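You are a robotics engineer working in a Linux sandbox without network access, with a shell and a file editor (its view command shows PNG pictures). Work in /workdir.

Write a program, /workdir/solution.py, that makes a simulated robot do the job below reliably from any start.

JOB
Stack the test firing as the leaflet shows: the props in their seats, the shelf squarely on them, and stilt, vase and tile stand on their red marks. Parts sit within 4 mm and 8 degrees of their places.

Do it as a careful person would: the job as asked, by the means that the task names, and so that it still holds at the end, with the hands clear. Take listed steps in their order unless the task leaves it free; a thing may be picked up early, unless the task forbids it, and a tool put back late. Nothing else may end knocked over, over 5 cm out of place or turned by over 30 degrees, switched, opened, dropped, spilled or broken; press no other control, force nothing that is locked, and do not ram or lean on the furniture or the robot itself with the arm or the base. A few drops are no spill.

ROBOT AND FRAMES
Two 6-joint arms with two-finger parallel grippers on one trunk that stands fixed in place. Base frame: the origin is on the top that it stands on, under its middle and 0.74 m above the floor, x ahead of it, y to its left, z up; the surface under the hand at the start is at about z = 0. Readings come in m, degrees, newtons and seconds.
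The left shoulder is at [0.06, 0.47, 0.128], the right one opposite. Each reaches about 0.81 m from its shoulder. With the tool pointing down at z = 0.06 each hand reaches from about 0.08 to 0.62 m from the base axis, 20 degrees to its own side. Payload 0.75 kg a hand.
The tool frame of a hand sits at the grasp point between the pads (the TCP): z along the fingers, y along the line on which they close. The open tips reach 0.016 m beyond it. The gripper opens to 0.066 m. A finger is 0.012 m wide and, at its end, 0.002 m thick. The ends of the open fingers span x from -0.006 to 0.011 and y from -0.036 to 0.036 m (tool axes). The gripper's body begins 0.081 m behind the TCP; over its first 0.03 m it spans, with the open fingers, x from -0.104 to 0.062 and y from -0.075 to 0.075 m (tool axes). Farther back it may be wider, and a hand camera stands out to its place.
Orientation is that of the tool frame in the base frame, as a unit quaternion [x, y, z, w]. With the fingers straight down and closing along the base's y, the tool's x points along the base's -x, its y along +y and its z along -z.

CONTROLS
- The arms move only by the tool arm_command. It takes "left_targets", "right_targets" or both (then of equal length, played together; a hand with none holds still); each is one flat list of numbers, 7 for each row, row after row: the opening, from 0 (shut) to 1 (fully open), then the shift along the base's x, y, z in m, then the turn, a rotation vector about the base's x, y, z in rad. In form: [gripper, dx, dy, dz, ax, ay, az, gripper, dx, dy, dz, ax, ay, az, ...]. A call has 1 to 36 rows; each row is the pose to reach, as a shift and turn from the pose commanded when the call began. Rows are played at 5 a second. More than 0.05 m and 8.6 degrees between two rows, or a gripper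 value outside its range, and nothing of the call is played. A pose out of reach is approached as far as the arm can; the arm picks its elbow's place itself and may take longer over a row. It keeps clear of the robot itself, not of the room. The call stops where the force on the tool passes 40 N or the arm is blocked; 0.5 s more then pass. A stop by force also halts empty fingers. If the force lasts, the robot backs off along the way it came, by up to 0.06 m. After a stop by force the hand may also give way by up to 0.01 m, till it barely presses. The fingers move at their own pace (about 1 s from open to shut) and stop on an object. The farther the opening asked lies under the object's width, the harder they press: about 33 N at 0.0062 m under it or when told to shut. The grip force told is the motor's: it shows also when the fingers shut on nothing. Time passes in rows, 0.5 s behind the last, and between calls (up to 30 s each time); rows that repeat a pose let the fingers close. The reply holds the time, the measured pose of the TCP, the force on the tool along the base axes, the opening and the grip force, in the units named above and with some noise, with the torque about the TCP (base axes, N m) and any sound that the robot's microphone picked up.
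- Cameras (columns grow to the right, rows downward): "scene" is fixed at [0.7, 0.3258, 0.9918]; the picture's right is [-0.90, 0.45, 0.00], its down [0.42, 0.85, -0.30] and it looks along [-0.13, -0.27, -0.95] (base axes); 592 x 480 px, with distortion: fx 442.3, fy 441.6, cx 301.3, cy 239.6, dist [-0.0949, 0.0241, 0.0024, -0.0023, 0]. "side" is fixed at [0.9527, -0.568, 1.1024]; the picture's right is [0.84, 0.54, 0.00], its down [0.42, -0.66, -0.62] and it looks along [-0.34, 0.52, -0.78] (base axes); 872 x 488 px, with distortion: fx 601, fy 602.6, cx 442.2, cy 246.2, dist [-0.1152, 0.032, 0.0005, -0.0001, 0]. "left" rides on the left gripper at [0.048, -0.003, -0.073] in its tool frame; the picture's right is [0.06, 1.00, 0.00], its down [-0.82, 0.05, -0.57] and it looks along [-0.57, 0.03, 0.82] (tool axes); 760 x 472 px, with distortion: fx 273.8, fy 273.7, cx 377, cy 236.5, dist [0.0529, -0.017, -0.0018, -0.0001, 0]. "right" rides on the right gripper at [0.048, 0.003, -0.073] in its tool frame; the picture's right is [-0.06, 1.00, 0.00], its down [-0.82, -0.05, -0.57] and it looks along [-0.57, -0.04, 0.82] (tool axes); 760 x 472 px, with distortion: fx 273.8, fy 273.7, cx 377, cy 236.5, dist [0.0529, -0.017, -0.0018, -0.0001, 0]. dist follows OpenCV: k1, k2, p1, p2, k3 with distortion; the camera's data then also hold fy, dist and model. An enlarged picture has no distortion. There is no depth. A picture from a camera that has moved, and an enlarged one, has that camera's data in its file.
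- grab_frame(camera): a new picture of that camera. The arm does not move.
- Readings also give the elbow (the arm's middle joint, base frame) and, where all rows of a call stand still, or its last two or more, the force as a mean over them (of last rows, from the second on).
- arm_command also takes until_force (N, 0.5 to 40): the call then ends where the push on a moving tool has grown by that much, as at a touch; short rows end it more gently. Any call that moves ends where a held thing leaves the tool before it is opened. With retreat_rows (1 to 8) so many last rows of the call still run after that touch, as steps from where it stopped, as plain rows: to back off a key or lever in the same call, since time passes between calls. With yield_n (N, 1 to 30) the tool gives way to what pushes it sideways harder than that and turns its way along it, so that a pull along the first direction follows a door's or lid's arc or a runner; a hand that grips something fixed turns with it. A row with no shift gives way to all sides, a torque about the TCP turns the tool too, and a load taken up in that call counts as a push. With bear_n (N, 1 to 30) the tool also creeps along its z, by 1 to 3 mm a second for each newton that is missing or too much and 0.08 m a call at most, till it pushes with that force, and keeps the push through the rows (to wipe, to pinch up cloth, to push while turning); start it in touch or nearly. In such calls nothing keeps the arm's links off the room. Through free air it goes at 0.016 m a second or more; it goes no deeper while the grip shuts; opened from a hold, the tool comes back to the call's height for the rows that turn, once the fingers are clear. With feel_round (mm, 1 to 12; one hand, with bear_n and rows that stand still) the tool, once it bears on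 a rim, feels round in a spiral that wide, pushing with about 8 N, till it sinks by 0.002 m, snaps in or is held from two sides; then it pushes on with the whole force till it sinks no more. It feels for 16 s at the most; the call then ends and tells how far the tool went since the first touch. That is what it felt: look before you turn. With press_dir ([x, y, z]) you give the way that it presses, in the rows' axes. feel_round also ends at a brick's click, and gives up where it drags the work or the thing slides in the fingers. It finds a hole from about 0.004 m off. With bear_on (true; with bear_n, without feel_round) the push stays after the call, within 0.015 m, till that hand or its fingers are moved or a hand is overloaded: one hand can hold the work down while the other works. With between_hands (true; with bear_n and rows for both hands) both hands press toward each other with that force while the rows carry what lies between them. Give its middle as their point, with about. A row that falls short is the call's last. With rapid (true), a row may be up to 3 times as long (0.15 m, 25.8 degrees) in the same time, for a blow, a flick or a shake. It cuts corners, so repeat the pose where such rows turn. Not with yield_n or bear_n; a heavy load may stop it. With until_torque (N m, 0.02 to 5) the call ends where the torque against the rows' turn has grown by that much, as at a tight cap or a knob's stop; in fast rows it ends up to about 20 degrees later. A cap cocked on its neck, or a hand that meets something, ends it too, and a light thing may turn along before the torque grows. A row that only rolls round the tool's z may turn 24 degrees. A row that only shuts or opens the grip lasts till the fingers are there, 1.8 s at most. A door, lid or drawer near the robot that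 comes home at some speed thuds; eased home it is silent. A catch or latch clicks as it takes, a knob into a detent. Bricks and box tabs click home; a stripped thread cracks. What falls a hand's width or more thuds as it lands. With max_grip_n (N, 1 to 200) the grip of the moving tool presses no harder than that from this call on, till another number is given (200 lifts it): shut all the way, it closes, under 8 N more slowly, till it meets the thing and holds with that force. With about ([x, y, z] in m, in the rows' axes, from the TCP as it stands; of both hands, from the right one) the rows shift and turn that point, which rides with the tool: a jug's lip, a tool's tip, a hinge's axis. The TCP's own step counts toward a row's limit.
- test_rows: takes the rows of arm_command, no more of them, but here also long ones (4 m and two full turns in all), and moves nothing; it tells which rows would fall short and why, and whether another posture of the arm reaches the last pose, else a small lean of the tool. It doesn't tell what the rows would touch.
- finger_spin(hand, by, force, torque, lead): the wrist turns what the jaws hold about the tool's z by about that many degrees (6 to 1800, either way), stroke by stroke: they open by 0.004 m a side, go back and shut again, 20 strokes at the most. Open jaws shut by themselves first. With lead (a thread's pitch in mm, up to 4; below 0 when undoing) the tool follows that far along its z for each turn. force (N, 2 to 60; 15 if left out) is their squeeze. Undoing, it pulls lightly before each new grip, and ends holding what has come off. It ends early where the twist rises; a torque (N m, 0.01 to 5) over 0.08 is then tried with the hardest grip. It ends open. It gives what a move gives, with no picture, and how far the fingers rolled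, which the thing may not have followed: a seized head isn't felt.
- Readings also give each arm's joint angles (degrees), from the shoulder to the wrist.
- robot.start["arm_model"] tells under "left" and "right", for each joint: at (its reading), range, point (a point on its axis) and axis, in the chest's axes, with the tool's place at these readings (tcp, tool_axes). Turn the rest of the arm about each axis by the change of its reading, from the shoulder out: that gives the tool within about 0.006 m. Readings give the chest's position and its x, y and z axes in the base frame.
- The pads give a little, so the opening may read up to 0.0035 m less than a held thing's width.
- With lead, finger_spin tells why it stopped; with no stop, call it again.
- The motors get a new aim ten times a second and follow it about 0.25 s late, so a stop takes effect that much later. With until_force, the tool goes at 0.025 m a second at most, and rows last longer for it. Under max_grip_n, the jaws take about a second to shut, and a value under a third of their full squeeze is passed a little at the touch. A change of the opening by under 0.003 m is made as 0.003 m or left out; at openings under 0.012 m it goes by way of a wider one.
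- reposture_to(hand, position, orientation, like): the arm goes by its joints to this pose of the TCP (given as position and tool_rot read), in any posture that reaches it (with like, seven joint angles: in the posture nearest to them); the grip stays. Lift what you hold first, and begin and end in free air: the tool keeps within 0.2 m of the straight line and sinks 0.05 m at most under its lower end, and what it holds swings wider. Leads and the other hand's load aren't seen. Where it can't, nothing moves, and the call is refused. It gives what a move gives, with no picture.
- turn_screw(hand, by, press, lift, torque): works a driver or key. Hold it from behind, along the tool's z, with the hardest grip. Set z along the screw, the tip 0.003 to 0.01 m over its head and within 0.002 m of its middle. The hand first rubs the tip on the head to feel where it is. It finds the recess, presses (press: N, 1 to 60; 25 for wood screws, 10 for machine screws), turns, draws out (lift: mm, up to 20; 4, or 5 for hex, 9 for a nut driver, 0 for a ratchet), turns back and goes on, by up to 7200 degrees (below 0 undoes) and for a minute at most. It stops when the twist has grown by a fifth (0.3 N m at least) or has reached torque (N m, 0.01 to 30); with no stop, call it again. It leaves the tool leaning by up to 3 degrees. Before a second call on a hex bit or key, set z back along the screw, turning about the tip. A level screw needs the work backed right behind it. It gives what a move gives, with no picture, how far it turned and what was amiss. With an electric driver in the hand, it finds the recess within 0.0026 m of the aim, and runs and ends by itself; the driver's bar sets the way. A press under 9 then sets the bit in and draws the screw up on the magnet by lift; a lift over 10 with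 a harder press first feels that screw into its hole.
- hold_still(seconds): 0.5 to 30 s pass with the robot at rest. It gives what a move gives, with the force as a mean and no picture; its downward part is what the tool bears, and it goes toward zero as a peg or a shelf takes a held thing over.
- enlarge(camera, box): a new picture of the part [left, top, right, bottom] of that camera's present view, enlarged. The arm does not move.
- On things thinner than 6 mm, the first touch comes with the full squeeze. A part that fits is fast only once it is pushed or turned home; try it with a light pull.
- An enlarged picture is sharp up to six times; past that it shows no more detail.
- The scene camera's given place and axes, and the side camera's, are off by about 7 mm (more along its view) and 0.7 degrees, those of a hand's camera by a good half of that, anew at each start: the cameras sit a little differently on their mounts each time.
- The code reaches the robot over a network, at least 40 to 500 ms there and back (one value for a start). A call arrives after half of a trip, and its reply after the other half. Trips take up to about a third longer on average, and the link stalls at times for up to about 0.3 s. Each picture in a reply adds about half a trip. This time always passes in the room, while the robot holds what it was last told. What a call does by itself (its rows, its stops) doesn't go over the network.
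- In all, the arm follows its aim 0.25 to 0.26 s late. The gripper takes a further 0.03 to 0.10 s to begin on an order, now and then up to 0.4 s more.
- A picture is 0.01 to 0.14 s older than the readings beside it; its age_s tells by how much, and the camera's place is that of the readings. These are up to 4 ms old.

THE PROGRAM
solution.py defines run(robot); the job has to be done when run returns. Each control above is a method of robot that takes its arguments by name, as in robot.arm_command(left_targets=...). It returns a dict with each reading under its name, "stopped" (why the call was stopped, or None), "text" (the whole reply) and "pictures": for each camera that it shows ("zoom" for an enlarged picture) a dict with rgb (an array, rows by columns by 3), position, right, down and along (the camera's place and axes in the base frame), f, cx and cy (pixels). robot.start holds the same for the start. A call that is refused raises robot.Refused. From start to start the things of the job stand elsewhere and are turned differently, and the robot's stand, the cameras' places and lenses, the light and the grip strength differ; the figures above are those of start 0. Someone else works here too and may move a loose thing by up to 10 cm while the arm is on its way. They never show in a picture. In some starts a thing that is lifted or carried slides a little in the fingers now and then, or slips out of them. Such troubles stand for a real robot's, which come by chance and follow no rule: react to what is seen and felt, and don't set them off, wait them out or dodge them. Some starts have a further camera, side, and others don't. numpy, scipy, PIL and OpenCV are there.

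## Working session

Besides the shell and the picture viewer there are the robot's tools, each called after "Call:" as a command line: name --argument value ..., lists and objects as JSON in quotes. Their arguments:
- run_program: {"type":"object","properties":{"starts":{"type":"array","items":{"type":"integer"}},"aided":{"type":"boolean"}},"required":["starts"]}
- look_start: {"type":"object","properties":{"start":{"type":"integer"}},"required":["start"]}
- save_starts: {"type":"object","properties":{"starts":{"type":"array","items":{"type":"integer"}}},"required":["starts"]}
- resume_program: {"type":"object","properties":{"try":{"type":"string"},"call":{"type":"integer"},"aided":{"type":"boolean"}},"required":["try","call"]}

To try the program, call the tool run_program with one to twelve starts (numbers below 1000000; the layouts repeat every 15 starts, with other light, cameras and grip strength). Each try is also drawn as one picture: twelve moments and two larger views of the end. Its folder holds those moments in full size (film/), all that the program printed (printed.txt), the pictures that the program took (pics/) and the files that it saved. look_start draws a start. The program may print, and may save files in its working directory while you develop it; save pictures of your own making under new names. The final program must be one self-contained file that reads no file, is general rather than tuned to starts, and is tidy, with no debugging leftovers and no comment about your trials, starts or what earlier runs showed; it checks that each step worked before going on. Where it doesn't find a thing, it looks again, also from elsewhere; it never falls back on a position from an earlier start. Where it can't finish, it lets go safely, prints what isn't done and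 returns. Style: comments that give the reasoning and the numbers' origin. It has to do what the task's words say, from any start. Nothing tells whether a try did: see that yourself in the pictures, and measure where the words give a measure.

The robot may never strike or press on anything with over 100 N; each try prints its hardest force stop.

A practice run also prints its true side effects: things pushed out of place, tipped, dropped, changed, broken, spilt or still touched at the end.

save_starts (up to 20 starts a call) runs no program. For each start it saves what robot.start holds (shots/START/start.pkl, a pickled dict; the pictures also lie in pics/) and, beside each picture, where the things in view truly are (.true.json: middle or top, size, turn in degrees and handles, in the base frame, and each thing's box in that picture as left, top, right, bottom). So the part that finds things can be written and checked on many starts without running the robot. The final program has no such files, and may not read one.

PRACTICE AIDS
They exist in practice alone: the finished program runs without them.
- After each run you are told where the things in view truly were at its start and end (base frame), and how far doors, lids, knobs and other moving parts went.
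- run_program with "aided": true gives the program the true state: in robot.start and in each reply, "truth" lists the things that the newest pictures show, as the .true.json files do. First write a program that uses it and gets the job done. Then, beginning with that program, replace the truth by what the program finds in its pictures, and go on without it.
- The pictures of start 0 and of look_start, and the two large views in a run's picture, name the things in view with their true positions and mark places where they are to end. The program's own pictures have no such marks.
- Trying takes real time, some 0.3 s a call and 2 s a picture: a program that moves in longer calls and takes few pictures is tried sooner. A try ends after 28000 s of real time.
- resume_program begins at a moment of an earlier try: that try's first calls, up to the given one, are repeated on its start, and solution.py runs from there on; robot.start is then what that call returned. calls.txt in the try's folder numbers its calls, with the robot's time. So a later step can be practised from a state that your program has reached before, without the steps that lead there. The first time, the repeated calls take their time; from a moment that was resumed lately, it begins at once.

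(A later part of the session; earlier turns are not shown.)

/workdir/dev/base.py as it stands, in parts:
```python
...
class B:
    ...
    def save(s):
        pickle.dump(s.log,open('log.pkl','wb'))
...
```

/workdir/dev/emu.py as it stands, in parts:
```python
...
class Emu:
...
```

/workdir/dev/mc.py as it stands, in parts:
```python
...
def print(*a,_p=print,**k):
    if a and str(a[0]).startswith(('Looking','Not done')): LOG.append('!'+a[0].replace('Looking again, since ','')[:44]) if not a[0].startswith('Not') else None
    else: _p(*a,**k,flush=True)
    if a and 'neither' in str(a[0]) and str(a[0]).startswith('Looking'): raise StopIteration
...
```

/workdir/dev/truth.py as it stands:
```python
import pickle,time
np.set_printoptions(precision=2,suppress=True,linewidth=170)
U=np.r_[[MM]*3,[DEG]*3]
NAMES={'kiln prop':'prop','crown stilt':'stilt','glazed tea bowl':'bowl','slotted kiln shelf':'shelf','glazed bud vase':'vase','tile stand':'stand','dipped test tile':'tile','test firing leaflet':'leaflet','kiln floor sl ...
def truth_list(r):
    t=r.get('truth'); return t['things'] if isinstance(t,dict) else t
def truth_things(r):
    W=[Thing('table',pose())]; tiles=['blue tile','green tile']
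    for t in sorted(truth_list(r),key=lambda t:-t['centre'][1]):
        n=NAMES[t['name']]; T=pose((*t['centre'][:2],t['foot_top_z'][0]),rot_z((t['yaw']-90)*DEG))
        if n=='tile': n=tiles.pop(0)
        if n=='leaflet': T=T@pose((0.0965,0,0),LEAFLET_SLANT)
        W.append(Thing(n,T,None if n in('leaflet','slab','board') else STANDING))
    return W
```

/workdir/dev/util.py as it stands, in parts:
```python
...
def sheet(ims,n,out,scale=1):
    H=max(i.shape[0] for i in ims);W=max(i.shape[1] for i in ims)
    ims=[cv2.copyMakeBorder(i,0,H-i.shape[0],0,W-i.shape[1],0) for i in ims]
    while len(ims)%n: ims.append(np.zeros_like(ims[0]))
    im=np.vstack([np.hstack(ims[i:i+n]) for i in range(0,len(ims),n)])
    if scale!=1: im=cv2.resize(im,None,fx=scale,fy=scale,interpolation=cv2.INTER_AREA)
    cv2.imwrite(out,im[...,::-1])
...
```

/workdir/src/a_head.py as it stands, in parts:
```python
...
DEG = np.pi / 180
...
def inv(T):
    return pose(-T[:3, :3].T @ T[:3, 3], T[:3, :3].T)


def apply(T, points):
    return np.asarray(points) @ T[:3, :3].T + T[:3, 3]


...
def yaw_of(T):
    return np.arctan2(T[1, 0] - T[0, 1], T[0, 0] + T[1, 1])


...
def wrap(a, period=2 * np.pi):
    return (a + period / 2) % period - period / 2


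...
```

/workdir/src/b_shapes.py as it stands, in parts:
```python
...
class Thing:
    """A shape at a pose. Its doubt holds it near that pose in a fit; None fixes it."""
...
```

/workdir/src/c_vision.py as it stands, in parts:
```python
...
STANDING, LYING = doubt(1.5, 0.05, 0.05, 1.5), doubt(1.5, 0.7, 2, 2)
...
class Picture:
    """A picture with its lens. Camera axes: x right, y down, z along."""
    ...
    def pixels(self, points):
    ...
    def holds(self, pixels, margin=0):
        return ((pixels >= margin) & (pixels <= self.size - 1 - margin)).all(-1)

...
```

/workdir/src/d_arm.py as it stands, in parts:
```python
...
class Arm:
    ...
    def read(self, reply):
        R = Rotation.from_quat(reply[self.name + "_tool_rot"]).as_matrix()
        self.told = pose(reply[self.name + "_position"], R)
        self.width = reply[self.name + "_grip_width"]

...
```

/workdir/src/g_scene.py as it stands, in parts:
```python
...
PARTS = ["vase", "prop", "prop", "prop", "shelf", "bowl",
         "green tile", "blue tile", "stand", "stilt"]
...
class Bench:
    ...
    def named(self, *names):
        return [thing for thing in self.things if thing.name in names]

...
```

```bash
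cd /workdir && ls runs/047_start122/pics | grep png | sed -n 1,110p | tr '\n' ' '; cat dev/t64.py; cat dev/t65.py
```

```text
000_left.png 000_right.png 000_scene.png 000_side.png 005_scene.png 006_zoom.png 007_zoom.png 008_zoom.png 009_zoom.png 011_zoom.png 012_zoom.png 013_zoom.png 014_zoom.png 015_zoom.png 016_zoom.png 019_zoom.png 022_left.png 024_left.png 027_left.png 031_zoom.png 035_right.png 038_right.png 040_right.png 047_left.png 049_left.png 052_left.png 057_left.png 068_scene.png 069_zoom.png 070_zoom.png 071_zoom.png 072_zoom.png 073_zoom.png 074_zoom.png 075_zoom.png 076_zoom.png 077_zoom.png 078_zoom.png 079_zoom.png 082_left.png 084_zoom.png 086_zoom.png 087_zoom.png 088_zoom.png 089_zoom.png 090_zoom.png 091_zoom.png 092_zoom.png 093_zoom.png 094_zoom.png 095_zoom.png 096_zoom.png 097_zoom.png 098_zoom.png 099_zoom.png 100_zoom.png 101_zoom.png 102_zoom.png 103_zoom.png 104_zoom.png 105_zoom.png 109_left.png 111_left.png 115_scene.png 116_zoom.png 117_zoom.png 118_zoom.png 119_zoom.png 120_zoom.png 121_zoom.png 122_zoom.png 123_zoom.png 124_zoom.png 125_zoom.png 126_zoom.png 127_zoom.png 129_zoom.png 130_zoom.png 131_zoom.png 132_zoom.png 133_zoom.png 134_zoom.png 135_zoom.png 136_zoom.png 137_zoom.png 138_zoom.png 139_zoom.png 140_zoom.png 141_zoom.png 142_zoom.png 143_zoom.png 144_zoom.png 145_zoom.png 146_zoom.png 149_left.png 154_left.png 156_left.png 158_left.png 163_scene.png 164_zoom.png 165_zoom.png 166_zoom.png 167_zoom.png 169_left.png 171_zoom.png 172_zoom.png 173_zoom.png 174_zoom.png 176_zoom.png 177_zoom.png # RUN:survey - the things as that survey left them, drawn on its first zoom
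exec(open('/workdir/dev/ld.py').read()); exec(open('/workdir/dev/emu.py').read()); ims=[]
for a in sys.argv[1:]:
    run,k=a.split(':'); rec=pickle.load(open(f'/workdir/runs/{run}/scenes.pkl','rb'))[int(k)]
    b=Bench(Emu(rec)); b.camera=rec['camera']; b.things=[Thing(n,T.copy(),STANDING if n in PARTS else None) for n,T in rec['after']]; b.whole=Picture(b.robot.pic)
    v=b.enlarged(b.box_round(at(b.named("slab")[0],(0,-10,40))[:3,3],0.36),FIXED); e=Edges(v,v.camera,b.things,b.named(*PARTS)); e.search(v.camera,3); ims.append(overlay(e,v.camera,1.5))
    M=pose((0.435,0.09,0.012))@inv(b.named('slab')[0].T)
    print(a,[(t.name,(apply(M,t.middle)*1000).round().tolist(),round(lean_of(t.T)/DEG)) for t in b.named(*PARTS) if not t.upright])
sheet(ims,2,'/workdir/v/a.png')
# RUN:survey:name[:look] - search for one part in a recorded survey, with the best fits of each batch
exec(open('/workdir/dev/ld.py').read()); exec(open('/workdir/dev/emu.py').read()); ims=[]
for a in sys.argv[1:]:
    run,k,name,*l=a.split(':'); rec=pickle.load(open(f'/workdir/runs/{run}/scenes.pkl','rb'))[int(k)]
    b=Bench(Emu(rec)); b.camera=rec['camera']; b.things=[Thing(n,T.copy(),STANDING if n in PARTS else None) for n,T in rec['after']]; b.whole=Picture(b.robot.pic)
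    M=pose((0.435,0.09,0.012))@inv(b.named('slab')[0].T); t0=time.process_time()
    def show(t): return f"{t.points} {t.share:.2f} {apply(M,t.middle)*1000} lean {lean_of(t.T)/DEG:.0f} z {t.T[:3,2]} x {t.T[:3,0]}"
    print(a,'live',[show(t) for t in b.named(name)])
    drop=os.environ.get('DROP','').split(',')
    b.things=[t for t in b.things if (t.name!=name or name=='prop' and t.upright) and t.name not in drop]; b.doubtful={name}; n0=len(b.things)
    second=replay(looks(run)[int(l[0])])[1].view._replace(cov=doubt(0.7,0.7,0.05,0.05)) if l else None
    _b=b.best_of
    def bo(name,poses,*x,**k):
        poses=list(poses); r=sorted([(i,_b(name,[T],*x,**k)) for i,T in enumerate(poses)],key=lambda p:-p[1].share)
        for i,t in r[:3]:
            if t.share: print('    ',len(poses),i,show(t),'un %.2f'%b.unease(t),flush=True)
        return _b(name,poses,*x,**k)
    if os.environ.get('V'): b.best_of=bo
    b.search(name,b.wide_view,second)
    for t in b.things[n0:]:
        print(a,'->',show(t),'cpu %.0f'%(time.process_time()-t0),flush=True)
        v=b.wide_view(t.middle); e=Edges(v,v.camera,b.things,[t]); e.search(v.camera,3); ims.append(overlay(e,v.camera,1.3))
if ims: sheet(ims,2,os.environ.get('OUT','/workdir/v/a.png'))
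```

```bash
cd /workdir && cat dev/ld.py; cat dev/trace.py; cat dev/emu.py; python - <<'E'
from PIL import Image
import glob
R='/workdir/runs/047_start122/pics/'
names=['057_left','082_left','109_left','111_left','156_left','158_left']
ims=[Image.open(R+n+'.png').convert('RGB') for n in names]
W,H=ims[0].size
s=Image.new('RGB',(2*W,3*H))
for i,m in enumerate(ims): s.paste(m,((i%2)*W,(i//2)*H))
s.save('/workdir/v/a.png')
E
```

```text
import sys,pickle,time,json,glob,os
sys.path.insert(0,'/workdir/dev')
from util import *
for f in sorted(glob.glob('/workdir/src/*.py')): exec(compile(open(f).read(),f,'exec'))
np.set_printoptions(precision=2,suppress=True,linewidth=170)
U=np.r_[[MM]*3,[DEG]*3]
def true_world(dy=0):
    P=[('table',(.455,.09,0)),('board',(.455,.09,0)),('slab',(.435,.09,.012)),('shelf',(.4,.325,.042)),('prop',(.54,-.205,.012)),('prop',(.528,-.143,.012)),('prop',(.54,-.081,.012)),('stilt',(.54,.25,.012)),('bowl',(.54,.345,.012)),('vase',(.385,-.2,.012)),('stand',(.457,-.11,.012)),('blue tile',(.37,-.06,.017)),('green tile',(.37,-.12,.017))]
    return [Thing(n,pose(np.add(p,(0,dy,0))) if n!='table' else pose()) for n,p in P]
def overlay(view,camera,scale=1):
    im=cv2.resize(view.picture.rgb,None,fx=scale,fy=scale,interpolation=cv2.INTER_CUBIC)
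    _,px,n=view.place(camera); m=view.misses(camera) if hasattr(view,'found') else np.zeros(len(px))
    w=getattr(view,'weight',np.ones(len(px)))
    for p,mm,ww,nn in zip(px,m,w,n):
        c=(0,255,0) if abs(mm)<1.3 and ww>0.1 else ((255,0,0) if ww>0.1 else (0,120,255))
        q=((p+0.5)*scale-0.5)
        cv2.circle(im,tuple((q*16).astype(int)),14,c,-1,cv2.LINE_AA,4)
    return im
def tool_of(r,h): return pose(r[h+'_position'],Rotation.from_quat(r[h+'_tool_rot']).as_matrix())
def log(run): return {e['name']:e for e in pickle.load(open(f'/workdir/runs/{run}/log.pkl','rb'))}
exec(open('/workdir/dev/truth.py').read())
_start=pickle.load(open('/workdir/shots/3/start.pkl','rb'))
def looks(run): return pickle.load(open(f'/workdir/runs/{run}/looks.pkl','rb'))
def dec(p): return {**p,'rgb':cv2.imdecode(p['rgb'],1)[...,::-1].copy()}
def pic_of(st): return dec(st['pic'])
def rebuild(st):
    class R:
        start=_start
        def grab_frame(camera): return {'pictures':{camera:pic_of(st)}}
        def enlarge(camera,box): return {'pictures':{'zoom':dec(st['above'])}}
    b=Bench(R); b.things=[Thing(n,T.copy(),d if d is None or d.ndim==2 else np.diag(d**2),None,r) for n,T,d,r in st['things']]; b.camera=st.get('scam'); b.whole=Picture(_start['pictures']['scene'])
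    h=Hand(R,st['hand'],b); h.error,h.error_cov,h.told,h.width,h.mount,h.grasp=st['error'].copy(),st['cov'].copy(),h.forward(st['q']),st['width'],st['mount'],st['grasp']
    h.gripped=st.get('gripped',h.grasp); h.grip_share=st.get('gs',0.85)
    h.held=next((t for t in b.things if t.rides),None)
    return h
def replay(st,**k):
    h=rebuild(st); k.setdefault('from_above',st.get('above') is not None)
    return h,h.look(None if st.get('sought') is None else h.bench.things[st['sought']],**k)
def drawn(h,f,k=0,sc=2):
    v=f.views[k]; v.picture.rgb=gamma(v.picture.rgb,0.75)
    e=Edges(v,f.cameras[k],list(f.seen.values()),[f.seen[t] for t in h.bench.watched]); e.search(f.cameras[k],3)
    return overlay(e,f.cameras[k],sc)
# development only: tracing
import traceback,zlib,sys
AIDED=[0]; LOG=[]; OUT=open('trace.txt','w')
def say(*a): print(*a,file=OUT,flush=True)
def _pack(p): return {**p,'rgb':cv2.imencode('.jpg',p['rgb'][...,::-1],[1,93])[1]}
class Spy:
    def __init__(s,r): s.r=r; s.start=r.start; s.Refused=r.Refused; s.last=r.start; s.n=0; s.t=0; s.truth=None; s.pics={}
    def watch(s):
        old=s.__dict__.setdefault('old',{})
        for n in {t['name'] for t in s.truth}:
            now=[t for t in s.truth if t['name']==n]; seen=old.setdefault(n,[])
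            for t in now:
                c=np.array(t['centre'])
                if not seen or min(norm(c-x) for x in seen)>0.003:
                    if s.t>20 and not (FOCUS[0] and FOCUS[0].rides and NAMES[n]==FOCUS[0].name.split()[-1]): say(f"  TRUE-MOVE {n} {c} yaw {t['yaw']} tilt {t['tilt']} t {s.t:.0f}")
                    seen.append(c)
    def __getattr__(s,k):
        f=getattr(s.r,k)
        def g(**kw):
            s.last=f(**kw); s.n+=1; s.t=s.last.get('time',s.t)
            s.pics.update(s.last.get('pictures') or {})
            if 'left_wrist_force' in s.last: s.read=s.last
            if s.last.get('truth'): s.truth=truth_list(s.last); s.watch()
            if s.last.get('stopped'): say('STOPPED',s.last['text'][:300])
            return s.last
        return g
def true_of(h,thing):
    spy=h.robot; s=[t for t in truth_list(spy.start) if t['name']=='kiln floor slab'][0]
    T=pose((*s['centre'][:2],0.012))@inv(h.bench.named('slab')[0].T)@thing.T; m=apply(T,thing.shape.middle)
    ts=[t for t in spy.truth or [] if NAMES[t['name']]==thing.name.split()[-1]]
    if not ts: return ''
    t=min(ts,key=lambda t:norm(t['centre']-m))
    return f"e {((m-t['centre'])/MM).round(1)} {wrap(yaw_of(T)-(t['yaw']-90)*DEG,thing.shape.period or 1e-9)/DEG:.1f} tl {t.get('tilt')}"
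GOAL=[None]
def extra(h):
    if not (h.held and GOAL[0]): return ''
    b=[t for t in h.bench.named('shelf','stand','stilt') if not t.rides and norm(t.p-GOAL[0]()[:3,3])<0.06]
    return f"off {(step_between(GOAL[0](),h.held.T)/U).round(1)}"+(f" B {true_of(h,max(b,key=lambda t:t.p[2]))}" if b else '')
_look=Hand.look
def look(h,*a,**k):
    st=dict(n=h.robot.n+1,hand=h.name,error=h.error.copy(),cov=h.error_cov.copy(),q=h.q.copy(),width=h.width,mount=h.mount,sought=h.bench.things.index(a[0]) if a else None,grasp=h.grasp,gs=h.grip_share,gripped=h.gripped,things=[(t.name,t.T.copy(),t.doubt,t.rides) for t in h.bench.things])
    before=h.tool; g0=h.grasp; t0=time.process_time(); fit=None
    try:
        fit=_look(h,*a,**k); return fit
    finally:
        st['pic']=_pack(h.robot.pics[h.name]); st['above']=_pack(h.robot.pics['zoom']) if k.get('from_above') else None; st['scam']=h.bench.camera; st['truth']=h.robot.truth; LOG.append(st)
        f=h.held or FOCUS[0]
        say(f"  look#{len(LOG)-1} t{h.robot.t:.0f} {h.name[0]} sh {fit.share if fit else 0:.2f}{' 2V %d %.2f'%fit.match(h.held,1) if fit and len(fit.views)>1 else ' 1V' if k.get('from_above') else ''} corr {step_between(before,h.tool)/U} cpu {time.process_time()-t0:.1f}",
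            f"| {f.name} {f.points} {f.share:.2f} {true_of(h,f) if AIDED[0] else ''}" if f else '', extra(h) if AIDED[0] else '', f"DG {(step_between(g0,h.grasp)/U).round(1)}" if h.held and size_of(step_between(g0,h.grasp))>1.2*MM else '',
            'LOW '+' '.join(f'{t.name}:{t.points}:{t.share:.2f}' for t in low) if (low:=[t for t in h.bench.watched if t.points>=20 and t.share<0.45 and t.name!='leaflet' and not h.bench.covered(t)]) else '')
Hand.look=look; FOCUS=[None]
def traced(cls,name,text):
    f=getattr(cls,name)
    def g(s,*a,**k):
        pre=text(s,*a,**k)
        if isinstance(pre,str): say(pre)
        r=f(s,*a,**k)
        if callable(pre): say(pre())
        return r
    setattr(cls,name,g)
def force(h): return np.array(h.robot.read[h.name+'_wrist_force'])
traced(Hand,'slide',lambda h,T,*a,**k:(lambda d=step_between(h.tool,T)/U,g=h.grasp if h.held else pose():f"  slide {d[:3].round(1)} miss {(step_between(T@g,h.tool@g)/U).round(1)} Fz {force(h)[2]}"))
traced(Hand,'travel',lambda h,q,*a,**k:(lambda:f"  travel {h.name} {q/DEG} miss {step_between(h.forward(q),h.told)/U} w {h.width/MM:.1f} F {force(h)}"))
traced(Hand,'set_fingers',lambda h,w:(lambda T=h.told:f"  fingers {w/MM:.0f} -> {h.width/MM:.1f} moved {step_between(T,h.told)/U} F {force(h)}"))
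def _c(c,*a,**k):
    GOAL[0]=None; trip=c.trip; thing=FOCUS[0]=trip.thing; r=c.hand.robot
    return f"CARRY {thing.name} {trip.hand.name} cost {trip.cost:.1f} tilt {trip.grip.key[2]} w {trip.grip.width/MM:.0f} call {r.n} t {r.t:.0f}"
traced(Carry,'run',_c)
traced(Hand,'find_mount',lambda h:(lambda:f'  mount {h.name} {h.mount_share:.2f}'))
traced(Arm,'press',lambda h,by:(lambda z=h.told[2,3]:f'  press {(h.told[2,3]-z)/MM:.1f} Fz {force(h)[2]}'))
traced(Carry,'put',lambda c,goal,*a,**k:GOAL.__setitem__(0,goal) or f' PUT call {c.hand.robot.n}')
SC=[]
def _s(b):
    rec=dict(things=[(t.name,t.T.copy()) for t in b.things],camera=b.camera); t0=time.process_time()
    def after():
        rec.update(pic=_pack(b.robot.pics['scene']),zooms=[_pack(dict(rgb=v.picture.rgb,f=v.picture.f[0],cx=v.picture.centre[0],cy=v.picture.centre[1])) for _,v in b.zooms[:8]],truth=b.robot.truth,after=[(t.name,t.T.copy()) for t in b.things]); SC.append(rec)
        S=inv(b.named('slab')[0].T); old=rec['things']
        ch=[t for t in b.watched if not any(n==t.name and norm(T[:3,3]-t.p)<0.003 for n,T in old)]
        near=[t for t in b.named(*PARTS) if norm(apply(S,t.p)[:2])<0.1]
        return f"SURVEY#{len(SC)-1} cpu {time.process_time()-t0:.0f} z{len(b.zooms)} missing {b.missing} new {[t.name for t in ch] if len(old)>1 else ''} "+' '.join(f"{t.name[:5]}{(apply(S,t.p)[:2]/MM).round(1)}" for t in near)
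    return after
traced(Bench,'survey',_s)
_T=Trouble.__init__
def _t(s,*a): _T(s,*a); say('TROUBLE',*a)
Trouble.__init__=_t
_run=run
def run(robot):
    AIDED[0]='truth' in robot.start; spy=Spy(robot); t0=time.time()
    try: _run(spy)
    except Exception: traceback.print_exc(limit=-4,file=sys.stdout)
    finally:
        pickle.dump(LOG,open('looks.pkl','wb')); pickle.dump(SC,open('scenes.pkl','wb')); print(f'looks {len(LOG)} real {time.time()-t0:.0f} cpu {time.process_time():.0f}')
# a robot that replays one recorded survey: enlarge is emulated from the recorded zooms
class Emu:
    start=_start
    def __init__(s,rec): s.set(rec); s.n=0
    def set(s,rec):
        s.pic=dec(rec['pic']) if rec['pic']['rgb'].ndim<3 else rec['pic']; s.zooms=[dec(z) for z in rec['zooms']]
    def grab_frame(s,camera): return {'pictures':{camera:s.pic}}
    def enlarge(s,camera,box):
        s.n+=1; P=Picture(s.pic); l,t,r,b=box; assert 0<=l<r<=592 and 0<=t<b<=480,box
        c=P.rays(np.array([[l,(t+b)/2],[r,(t+b)/2],[(l+r)/2,t],[(l+r)/2,b]],float))
        f=592/(c[1,0]-c[0,0]); cx=-c[0,0]*f; cy=-c[2,1]*f; H=int((c[3,1]-c[2,1])*f)
        u,v=np.meshgrid(np.arange(592),np.arange(H)); R=np.dstack([(u-cx)/f,(v-cy)/f,np.ones_like(u)])
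        im=cv2.remap(s.pic['rgb'],P.pixels(R).astype(np.float32),None,cv2.INTER_CUBIC,borderMode=cv2.BORDER_REPLICATE)
        for z in s.zooms:
            px=(R[...,:2]*z['f']+(z['cx'],z['cy'])).astype(np.float32); ok=((px>1)&(px<np.array(z['rgb'].shape[1::-1])-2)).all(-1)
            im[ok]=cv2.remap(z['rgb'],px,None,cv2.INTER_CUBIC)[ok]
        return {'pictures':{'zoom':dict(rgb=im,f=f,cx=cx,cy=cy,**{k:s.pic[k] for k in('position','right','down','along')})}}
def compare(b,truth,ref):
    "errors of the loose things against the truth, in the frame of the true slab"
    M=ref@inv(b.named('slab')[0].T); out=[]
    for t in b.watched:
        if t.name in('board','slab'): continue
        T=M@t.T; ts=[x for x in truth if NAMES[x['name']]==t.name.split()[-1]]
        if not ts: continue
        if t.name=='leaflet':
            x=ts[0]; T0=pose((*x['centre'][:2],x['foot_top_z'][0]),rot_z((x['yaw']-90)*DEG))@pose((0.0965,0,0),LEAFLET_SLANT)
            out.append(f"leaf {(step_between(T0,T)/U)[[0,1,5]].round(1)}"); continue
        m=apply(T,t.shape.middle); x=min(ts,key=lambda x:norm(m-x['centre'])); d=norm(m-x['centre'])/MM
        y=wrap(yaw_of(T)-(x['yaw']-90)*DEG,t.shape.period or 1e-9)/DEG
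        if d>1.5 or abs(y)>2.5: out.append(f"{t.name} {d:.1f}mm {y:.0f}deg")
    return ' | '.join(out)
```

View /workdir/v/a.png

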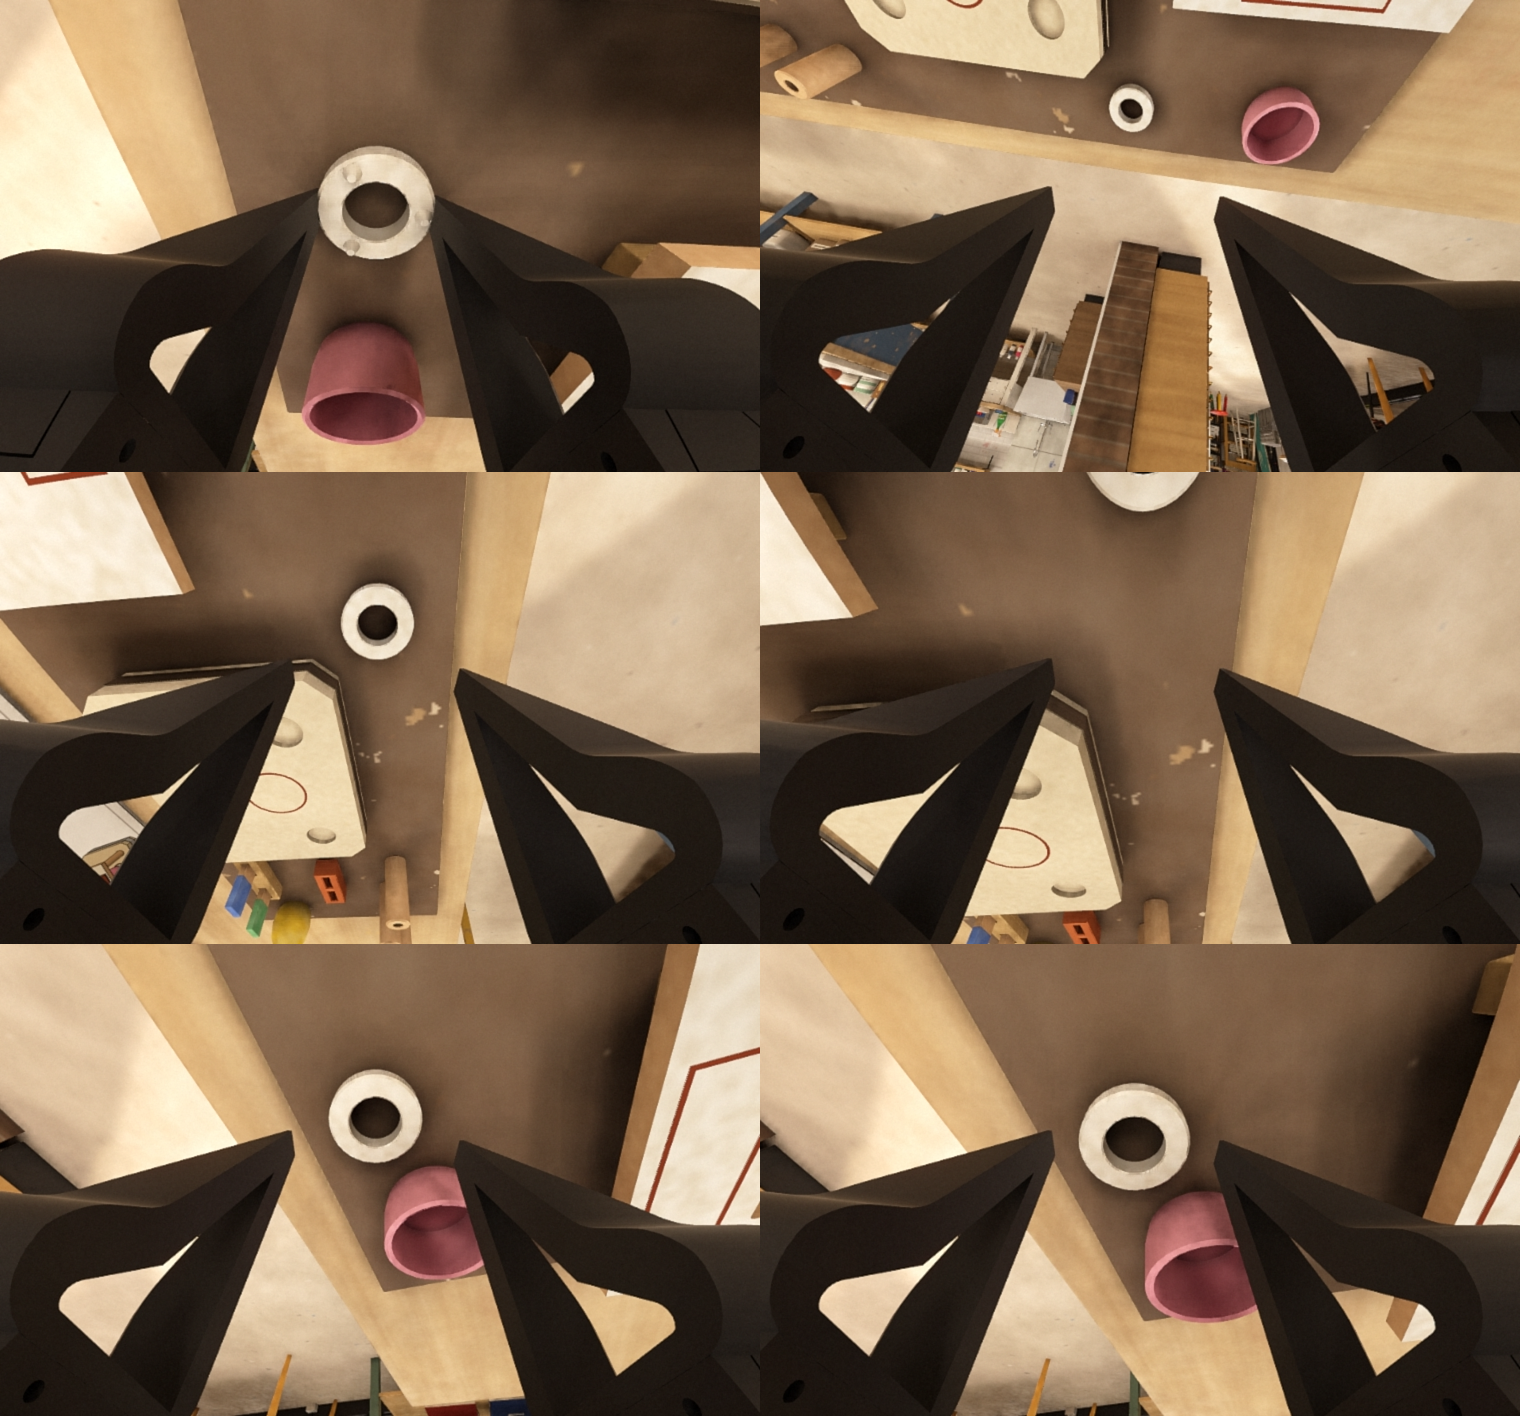

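```bash
cd /workdir && cat dev/util.py; cat runs/047_start122/pics/069_zoom.json; echo; python - <<'E'
from PIL import Image
import glob
R='/workdir/runs/047_start122/pics/'
fs=sorted(glob.glob(R+'*.png'))
print([f.split('/')[-1] for f in fs[-25:]])
names=['007_zoom','008_zoom','069_zoom','070_zoom']
ims=[Image.open(R+n+'.png').convert('RGB') for n in names]+[Image.open(f).convert('RGB') for f in fs if 'zoom' in f and int(f.split('/')[-1].split('_')[0])>900][-4:]
s=Image.new('RGB',(3*592,3*480))
for i,m in enumerate(ims): s.paste(m,((i%3)*592,(i//3)*480))
s.save('/workdir/v/a.png')
E
```

```text
import cv2, numpy as np, pickle
def sheet(ims,n,out,scale=1):
    H=max(i.shape[0] for i in ims);W=max(i.shape[1] for i in ims)
    ims=[cv2.copyMakeBorder(i,0,H-i.shape[0],0,W-i.shape[1],0) for i in ims]
    while len(ims)%n: ims.append(np.zeros_like(ims[0]))
    im=np.vstack([np.hstack(ims[i:i+n]) for i in range(0,len(ims),n)])
    if scale!=1: im=cv2.resize(im,None,fx=scale,fy=scale,interpolation=cv2.INTER_AREA)
    cv2.imwrite(out,im[...,::-1])
def gamma(im,g): return (255*(im/255.)**g).astype(np.uint8)
def plot(series,W=800,H=260,title='',ylim=None,pts=False):
    im=np.full((H,W,3),255,np.uint8); cols=[(200,0,0),(0,0,220),(0,150,0),(200,120,0),(150,0,150),(0,150,150),(0,0,0)]
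    X=np.concatenate([np.ravel(s[0]) for s in series]);Y=np.concatenate([np.ravel(s[1]) for s in series])
    x0,x1=X.min(),X.max(); y0,y1=ylim or (Y.min(),Y.max())
    f=lambda x,y:np.c_[45+(np.array(x)-x0)/(x1-x0+1e-12)*(W-55),H-20-(np.array(y)-y0)/(y1-y0+1e-12)*(H-40)].round().astype(np.int32)
    for y in np.linspace(y0,y1,5):
        a=f([x0,x1],[y,y]); cv2.line(im,tuple(a[0]),tuple(a[1]),(220,220,220)); cv2.putText(im,f'{y:.3g}',(0,a[0,1]),0,0.4,(0,0,0))
    for x in np.linspace(x0,x1,6):
        a=f([x],[y0]); cv2.putText(im,f'{x:.3g}',(a[0,0]-15,H-4),0,0.4,(0,0,0))
    for k,(x,y) in enumerate(series):
        P=f(x,y)
        if not pts: cv2.polylines(im,[P],False,cols[k%7],1,cv2.LINE_AA)
        for p in P: cv2.circle(im,tuple(p),2 if pts else 1,cols[k%7],-1)
    cv2.putText(im,title,(60,14),0,0.5,(0,0,0)); return im
{"position": [0.6684, 0.1752, 1.0206], "right": [-0.7951, 0.6065, 0.0], "down": [0.599, 0.7852, -0.1573], "along": [-0.0954, -0.1251, -0.9875], "f": 1441.3, "cx": 272.8, "cy": 678.5, "age_s": 0.037}
['800_zoom.png', '804_left.png', '805_zoom.png', '808_left.png', '809_zoom.png', '813_left.png', '814_zoom.png', '817_left.png', '818_zoom.png', '823_left.png', '824_zoom.png', '827_left.png', '828_zoom.png', '832_left.png', '833_zoom.png', '836_left.png', '837_zoom.png', '841_left.png', '842_zoom.png', '845_left.png', '848_scene.png', '849_zoom.png', '850_zoom.png', '851_zoom.png', '852_zoom.png']
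```

View /workdir/v/a.png

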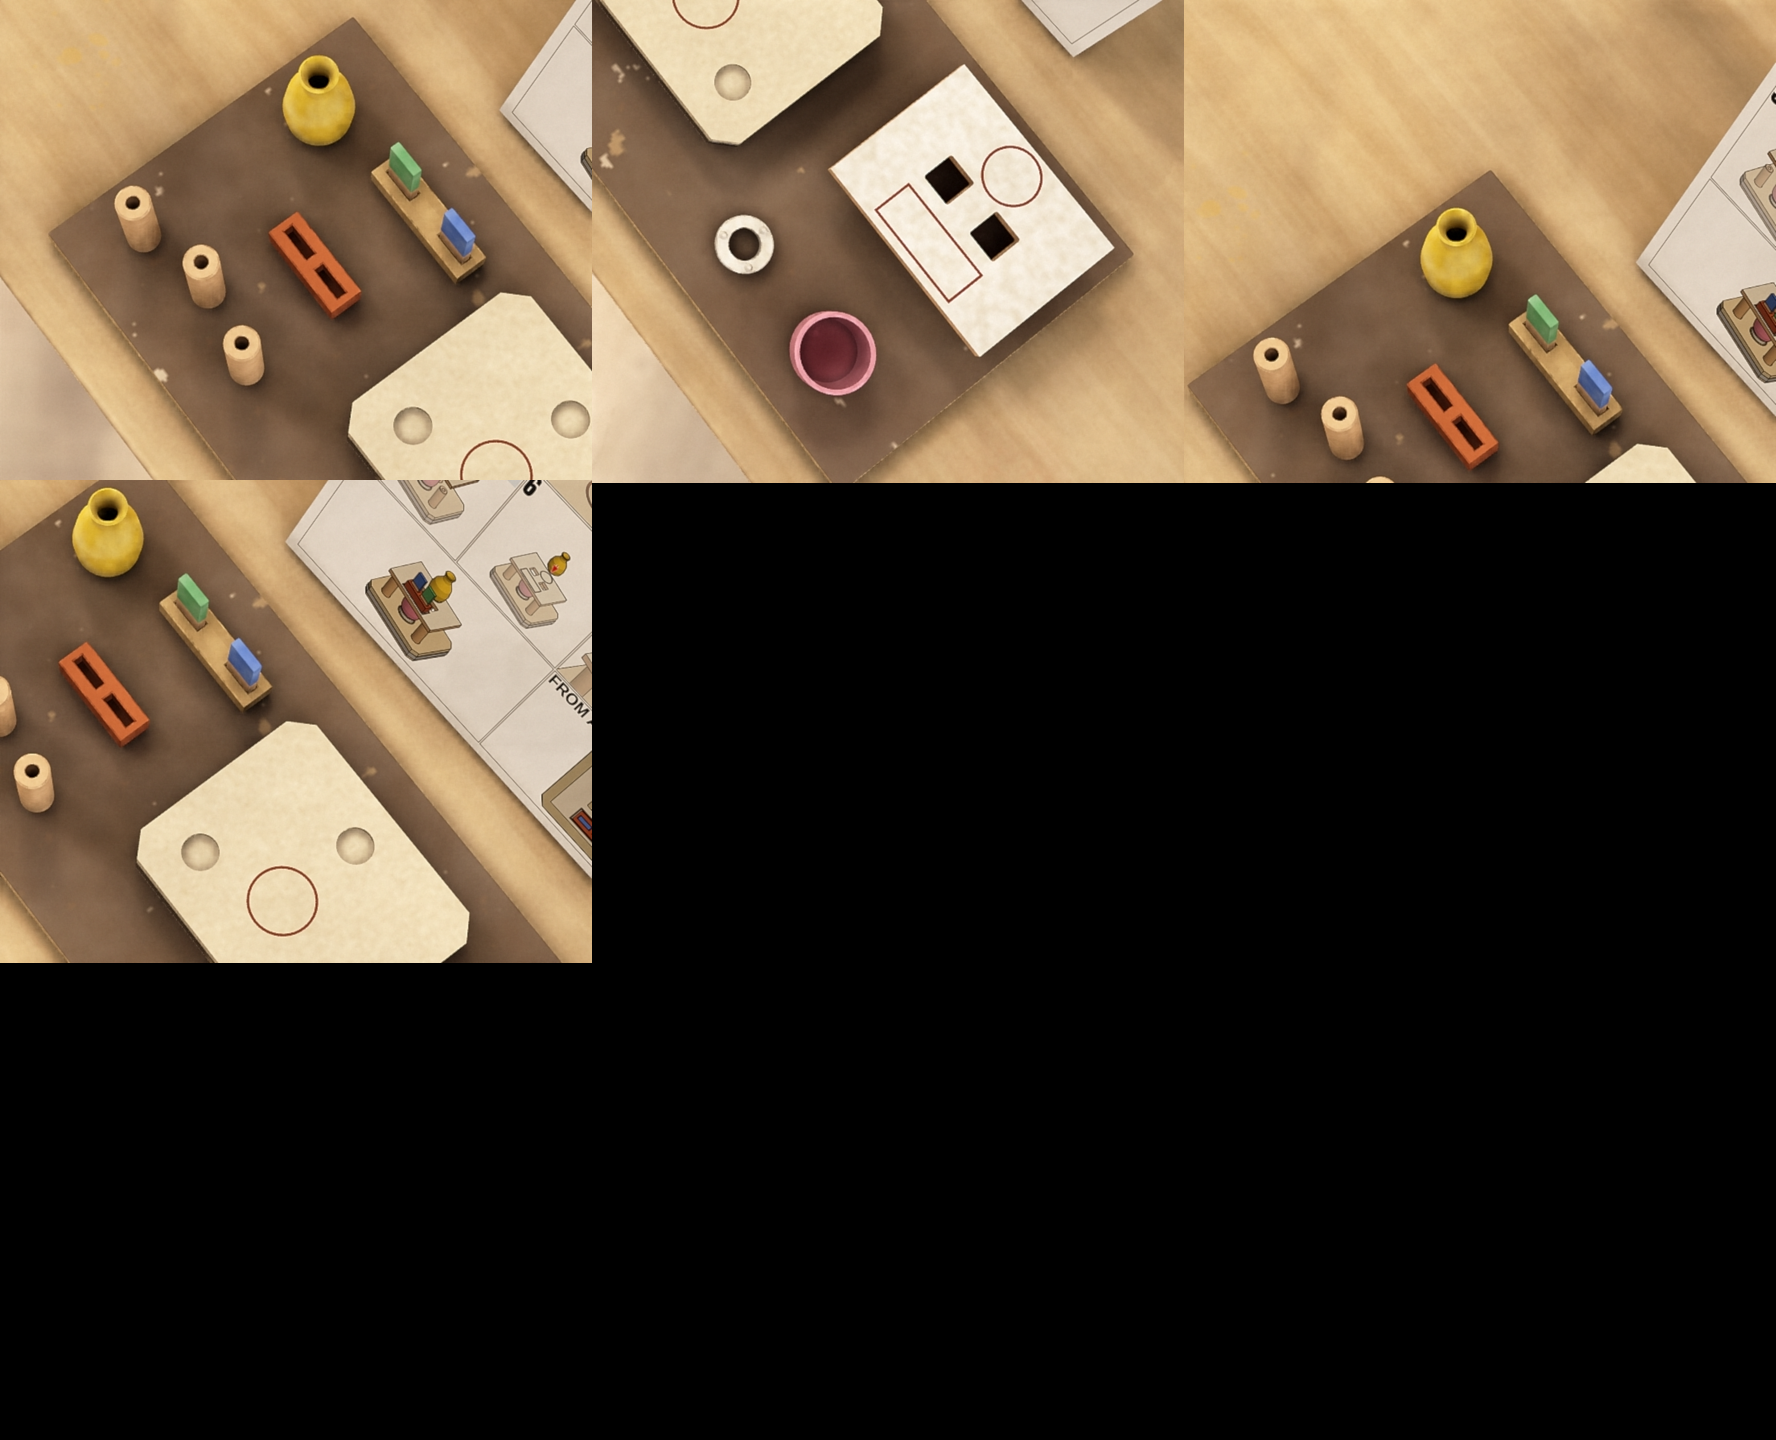

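```bash
cd /workdir && export OMP_NUM_THREADS=1 && cat > dev/t80.py <<'E'
# gather the stilt's views of the first surveys and of the hand's looks
exec(open('/workdir/dev/ld.py').read()); exec(open('/workdir/dev/emu.py').read()); ims=[]; out=[]
for d in sorted(glob.glob('/workdir/runs/0[34][2469]_start*/scenes.pkl')):
    run=d.split('/')[-2]
    if run[:3] not in('039','042','044','046'): continue
    rec=pickle.load(open(d,'rb'))[0]
    b=Bench(Emu(rec)); b.camera=rec['camera']; b.things=[Thing(n,T.copy(),STANDING if n in PARTS else None) for n,T in rec['after']]; b.whole=Picture(b.robot.pic)
    s=b.named('stilt')[0]; best=None
    for z in b.robot.zooms:
        P=Picture({**z,**{k:b.robot.pic[k] for k in('position','right','down','along')}})
        px=P.pixels(apply(inv(b.camera),s.middle))
        if P.holds(px,45): best=(P,px); break
    if best is None: print(run,'none'); continue
    P,px=best; x,y=px.astype(int); ims.append(cv2.resize(P.rgb[y-40:y+40,x-40:x+40],None,fx=2.2,fy=2.2,interpolation=cv2.INTER_CUBIC))
    yaw=wrap(yaw_of(s.T)-yaw_of(b.named('slab')[0].T),s.shape.period)/DEG
    cv2.putText(ims[-1],f"{run.split('start')[1]} {yaw:.0f}",(2,14),0,0.5,(255,255,0))
    out.append(dict(run=run,P=P,camera=b.camera,things=[(t.name,t.T) for t in b.things],yaw=yaw_of(b.named('slab')[0].T)))
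pickle.dump([{**o,'P':o['P'].__dict__} for o in out],open('/tmp/stilts.pkl','wb'))
sheet(ims,8,'/workdir/v/a.png')
E
python dev/t80.py
```

```text
Traceback (most recent call last):
  File "/workdir/dev/t80.py", line 11, in <module>
    px=P.pixels(apply(inv(b.camera),s.middle))
                      ~~~^^^^^^^^^^
  File "/workdir/src/a_head.py", line 43, in inv
    return pose(-T[:3, :3].T @ T[:3, 3], T[:3, :3].T)
                 ~^^^^^^^^
TypeError: 'NoneType' object is not subscriptable
```

View /workdir/v/a.png

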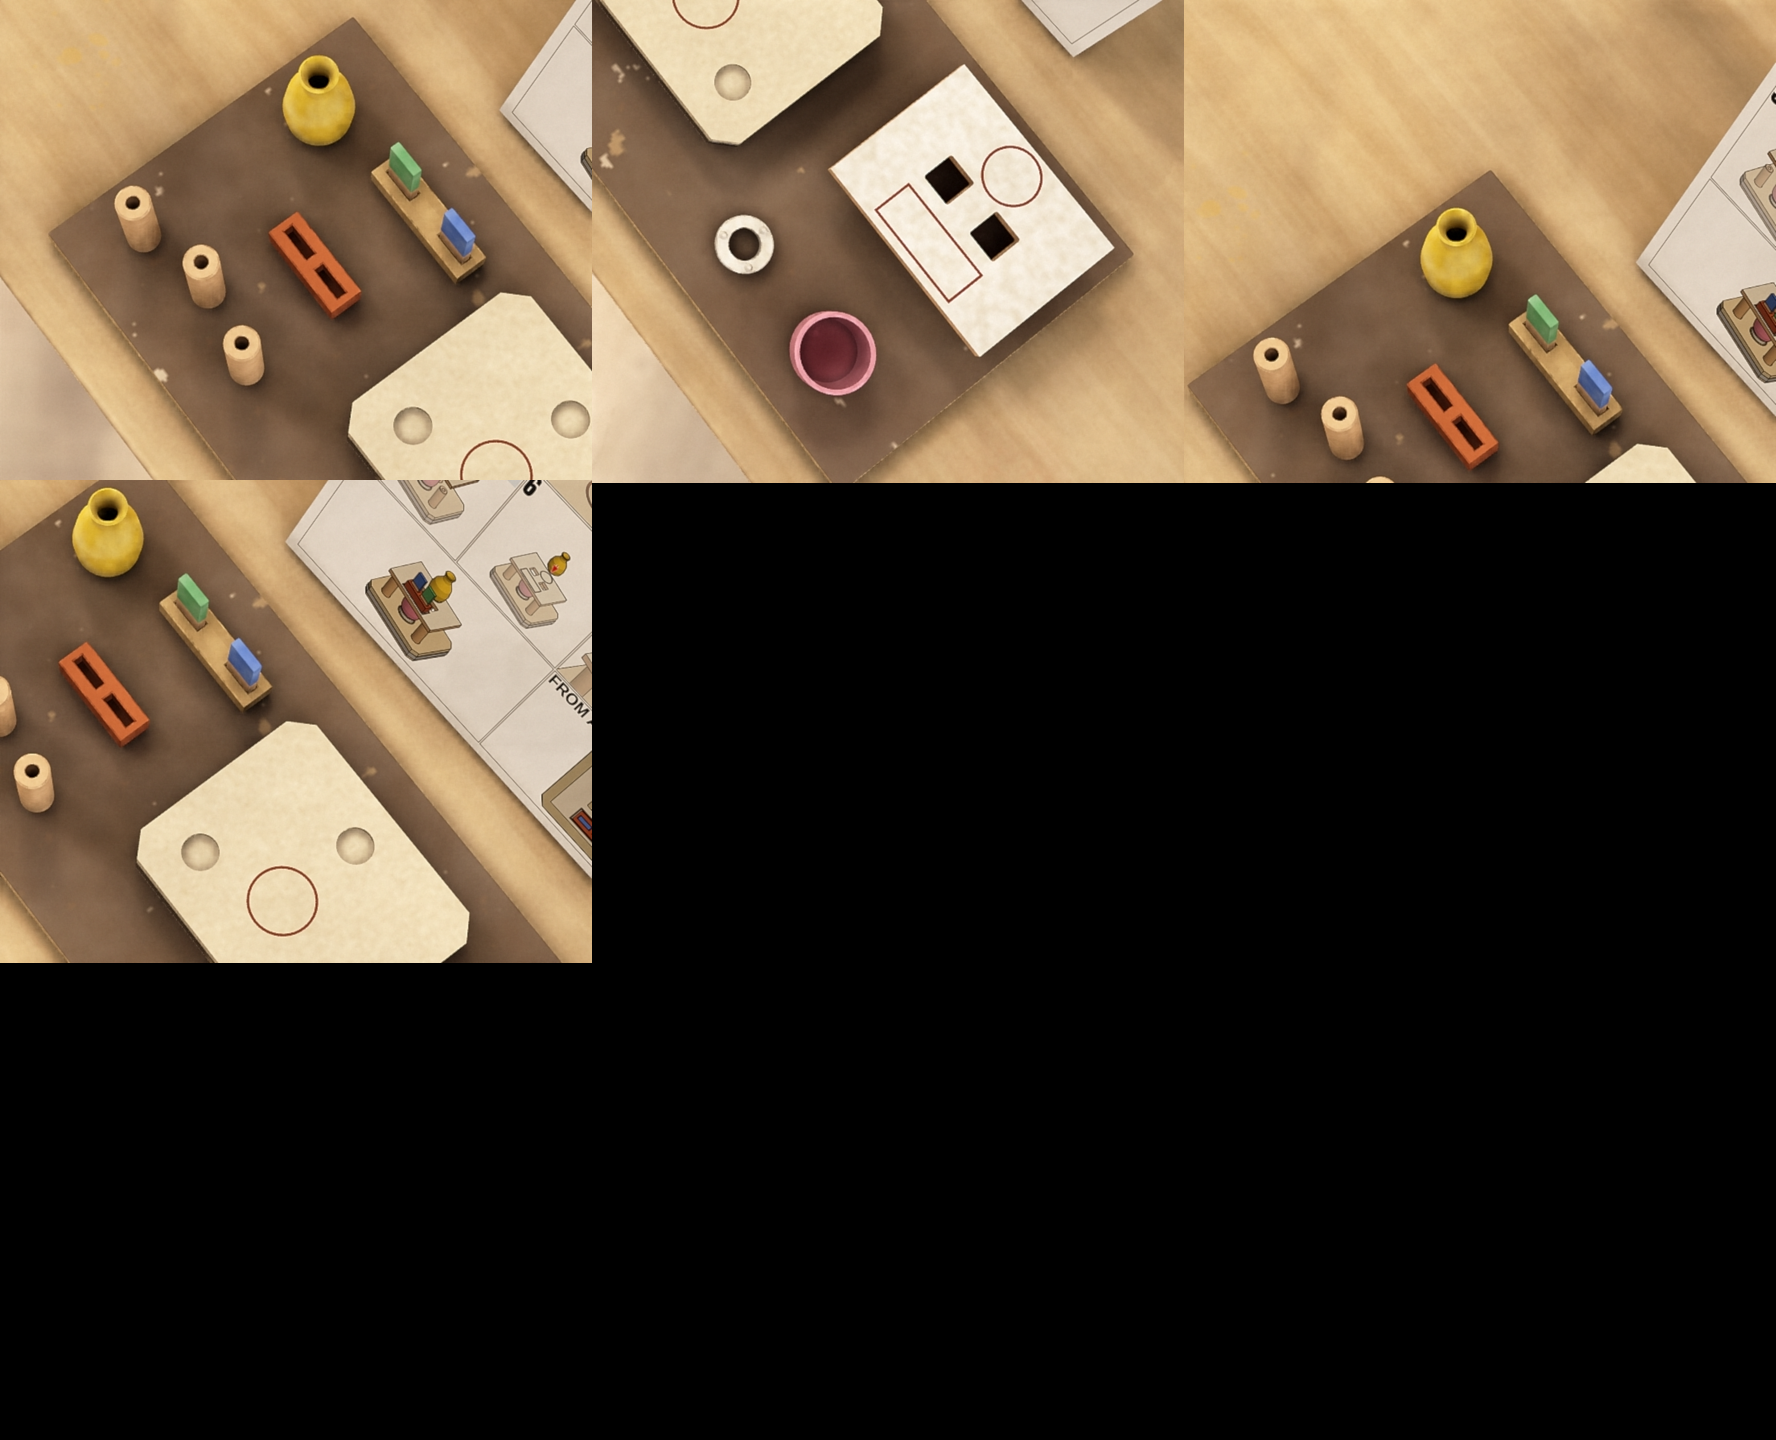

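```bash
cd /workdir && export OMP_NUM_THREADS=1 && sed -i "s/rec=pickle.load(open(d,'rb'))\[0\]/recs=pickle.load(open(d,'rb')); rec=recs[0]; rec['camera']=recs[1]['camera']/" dev/t80.py && python dev/t80.py && echo ok
```

```text
ok
```

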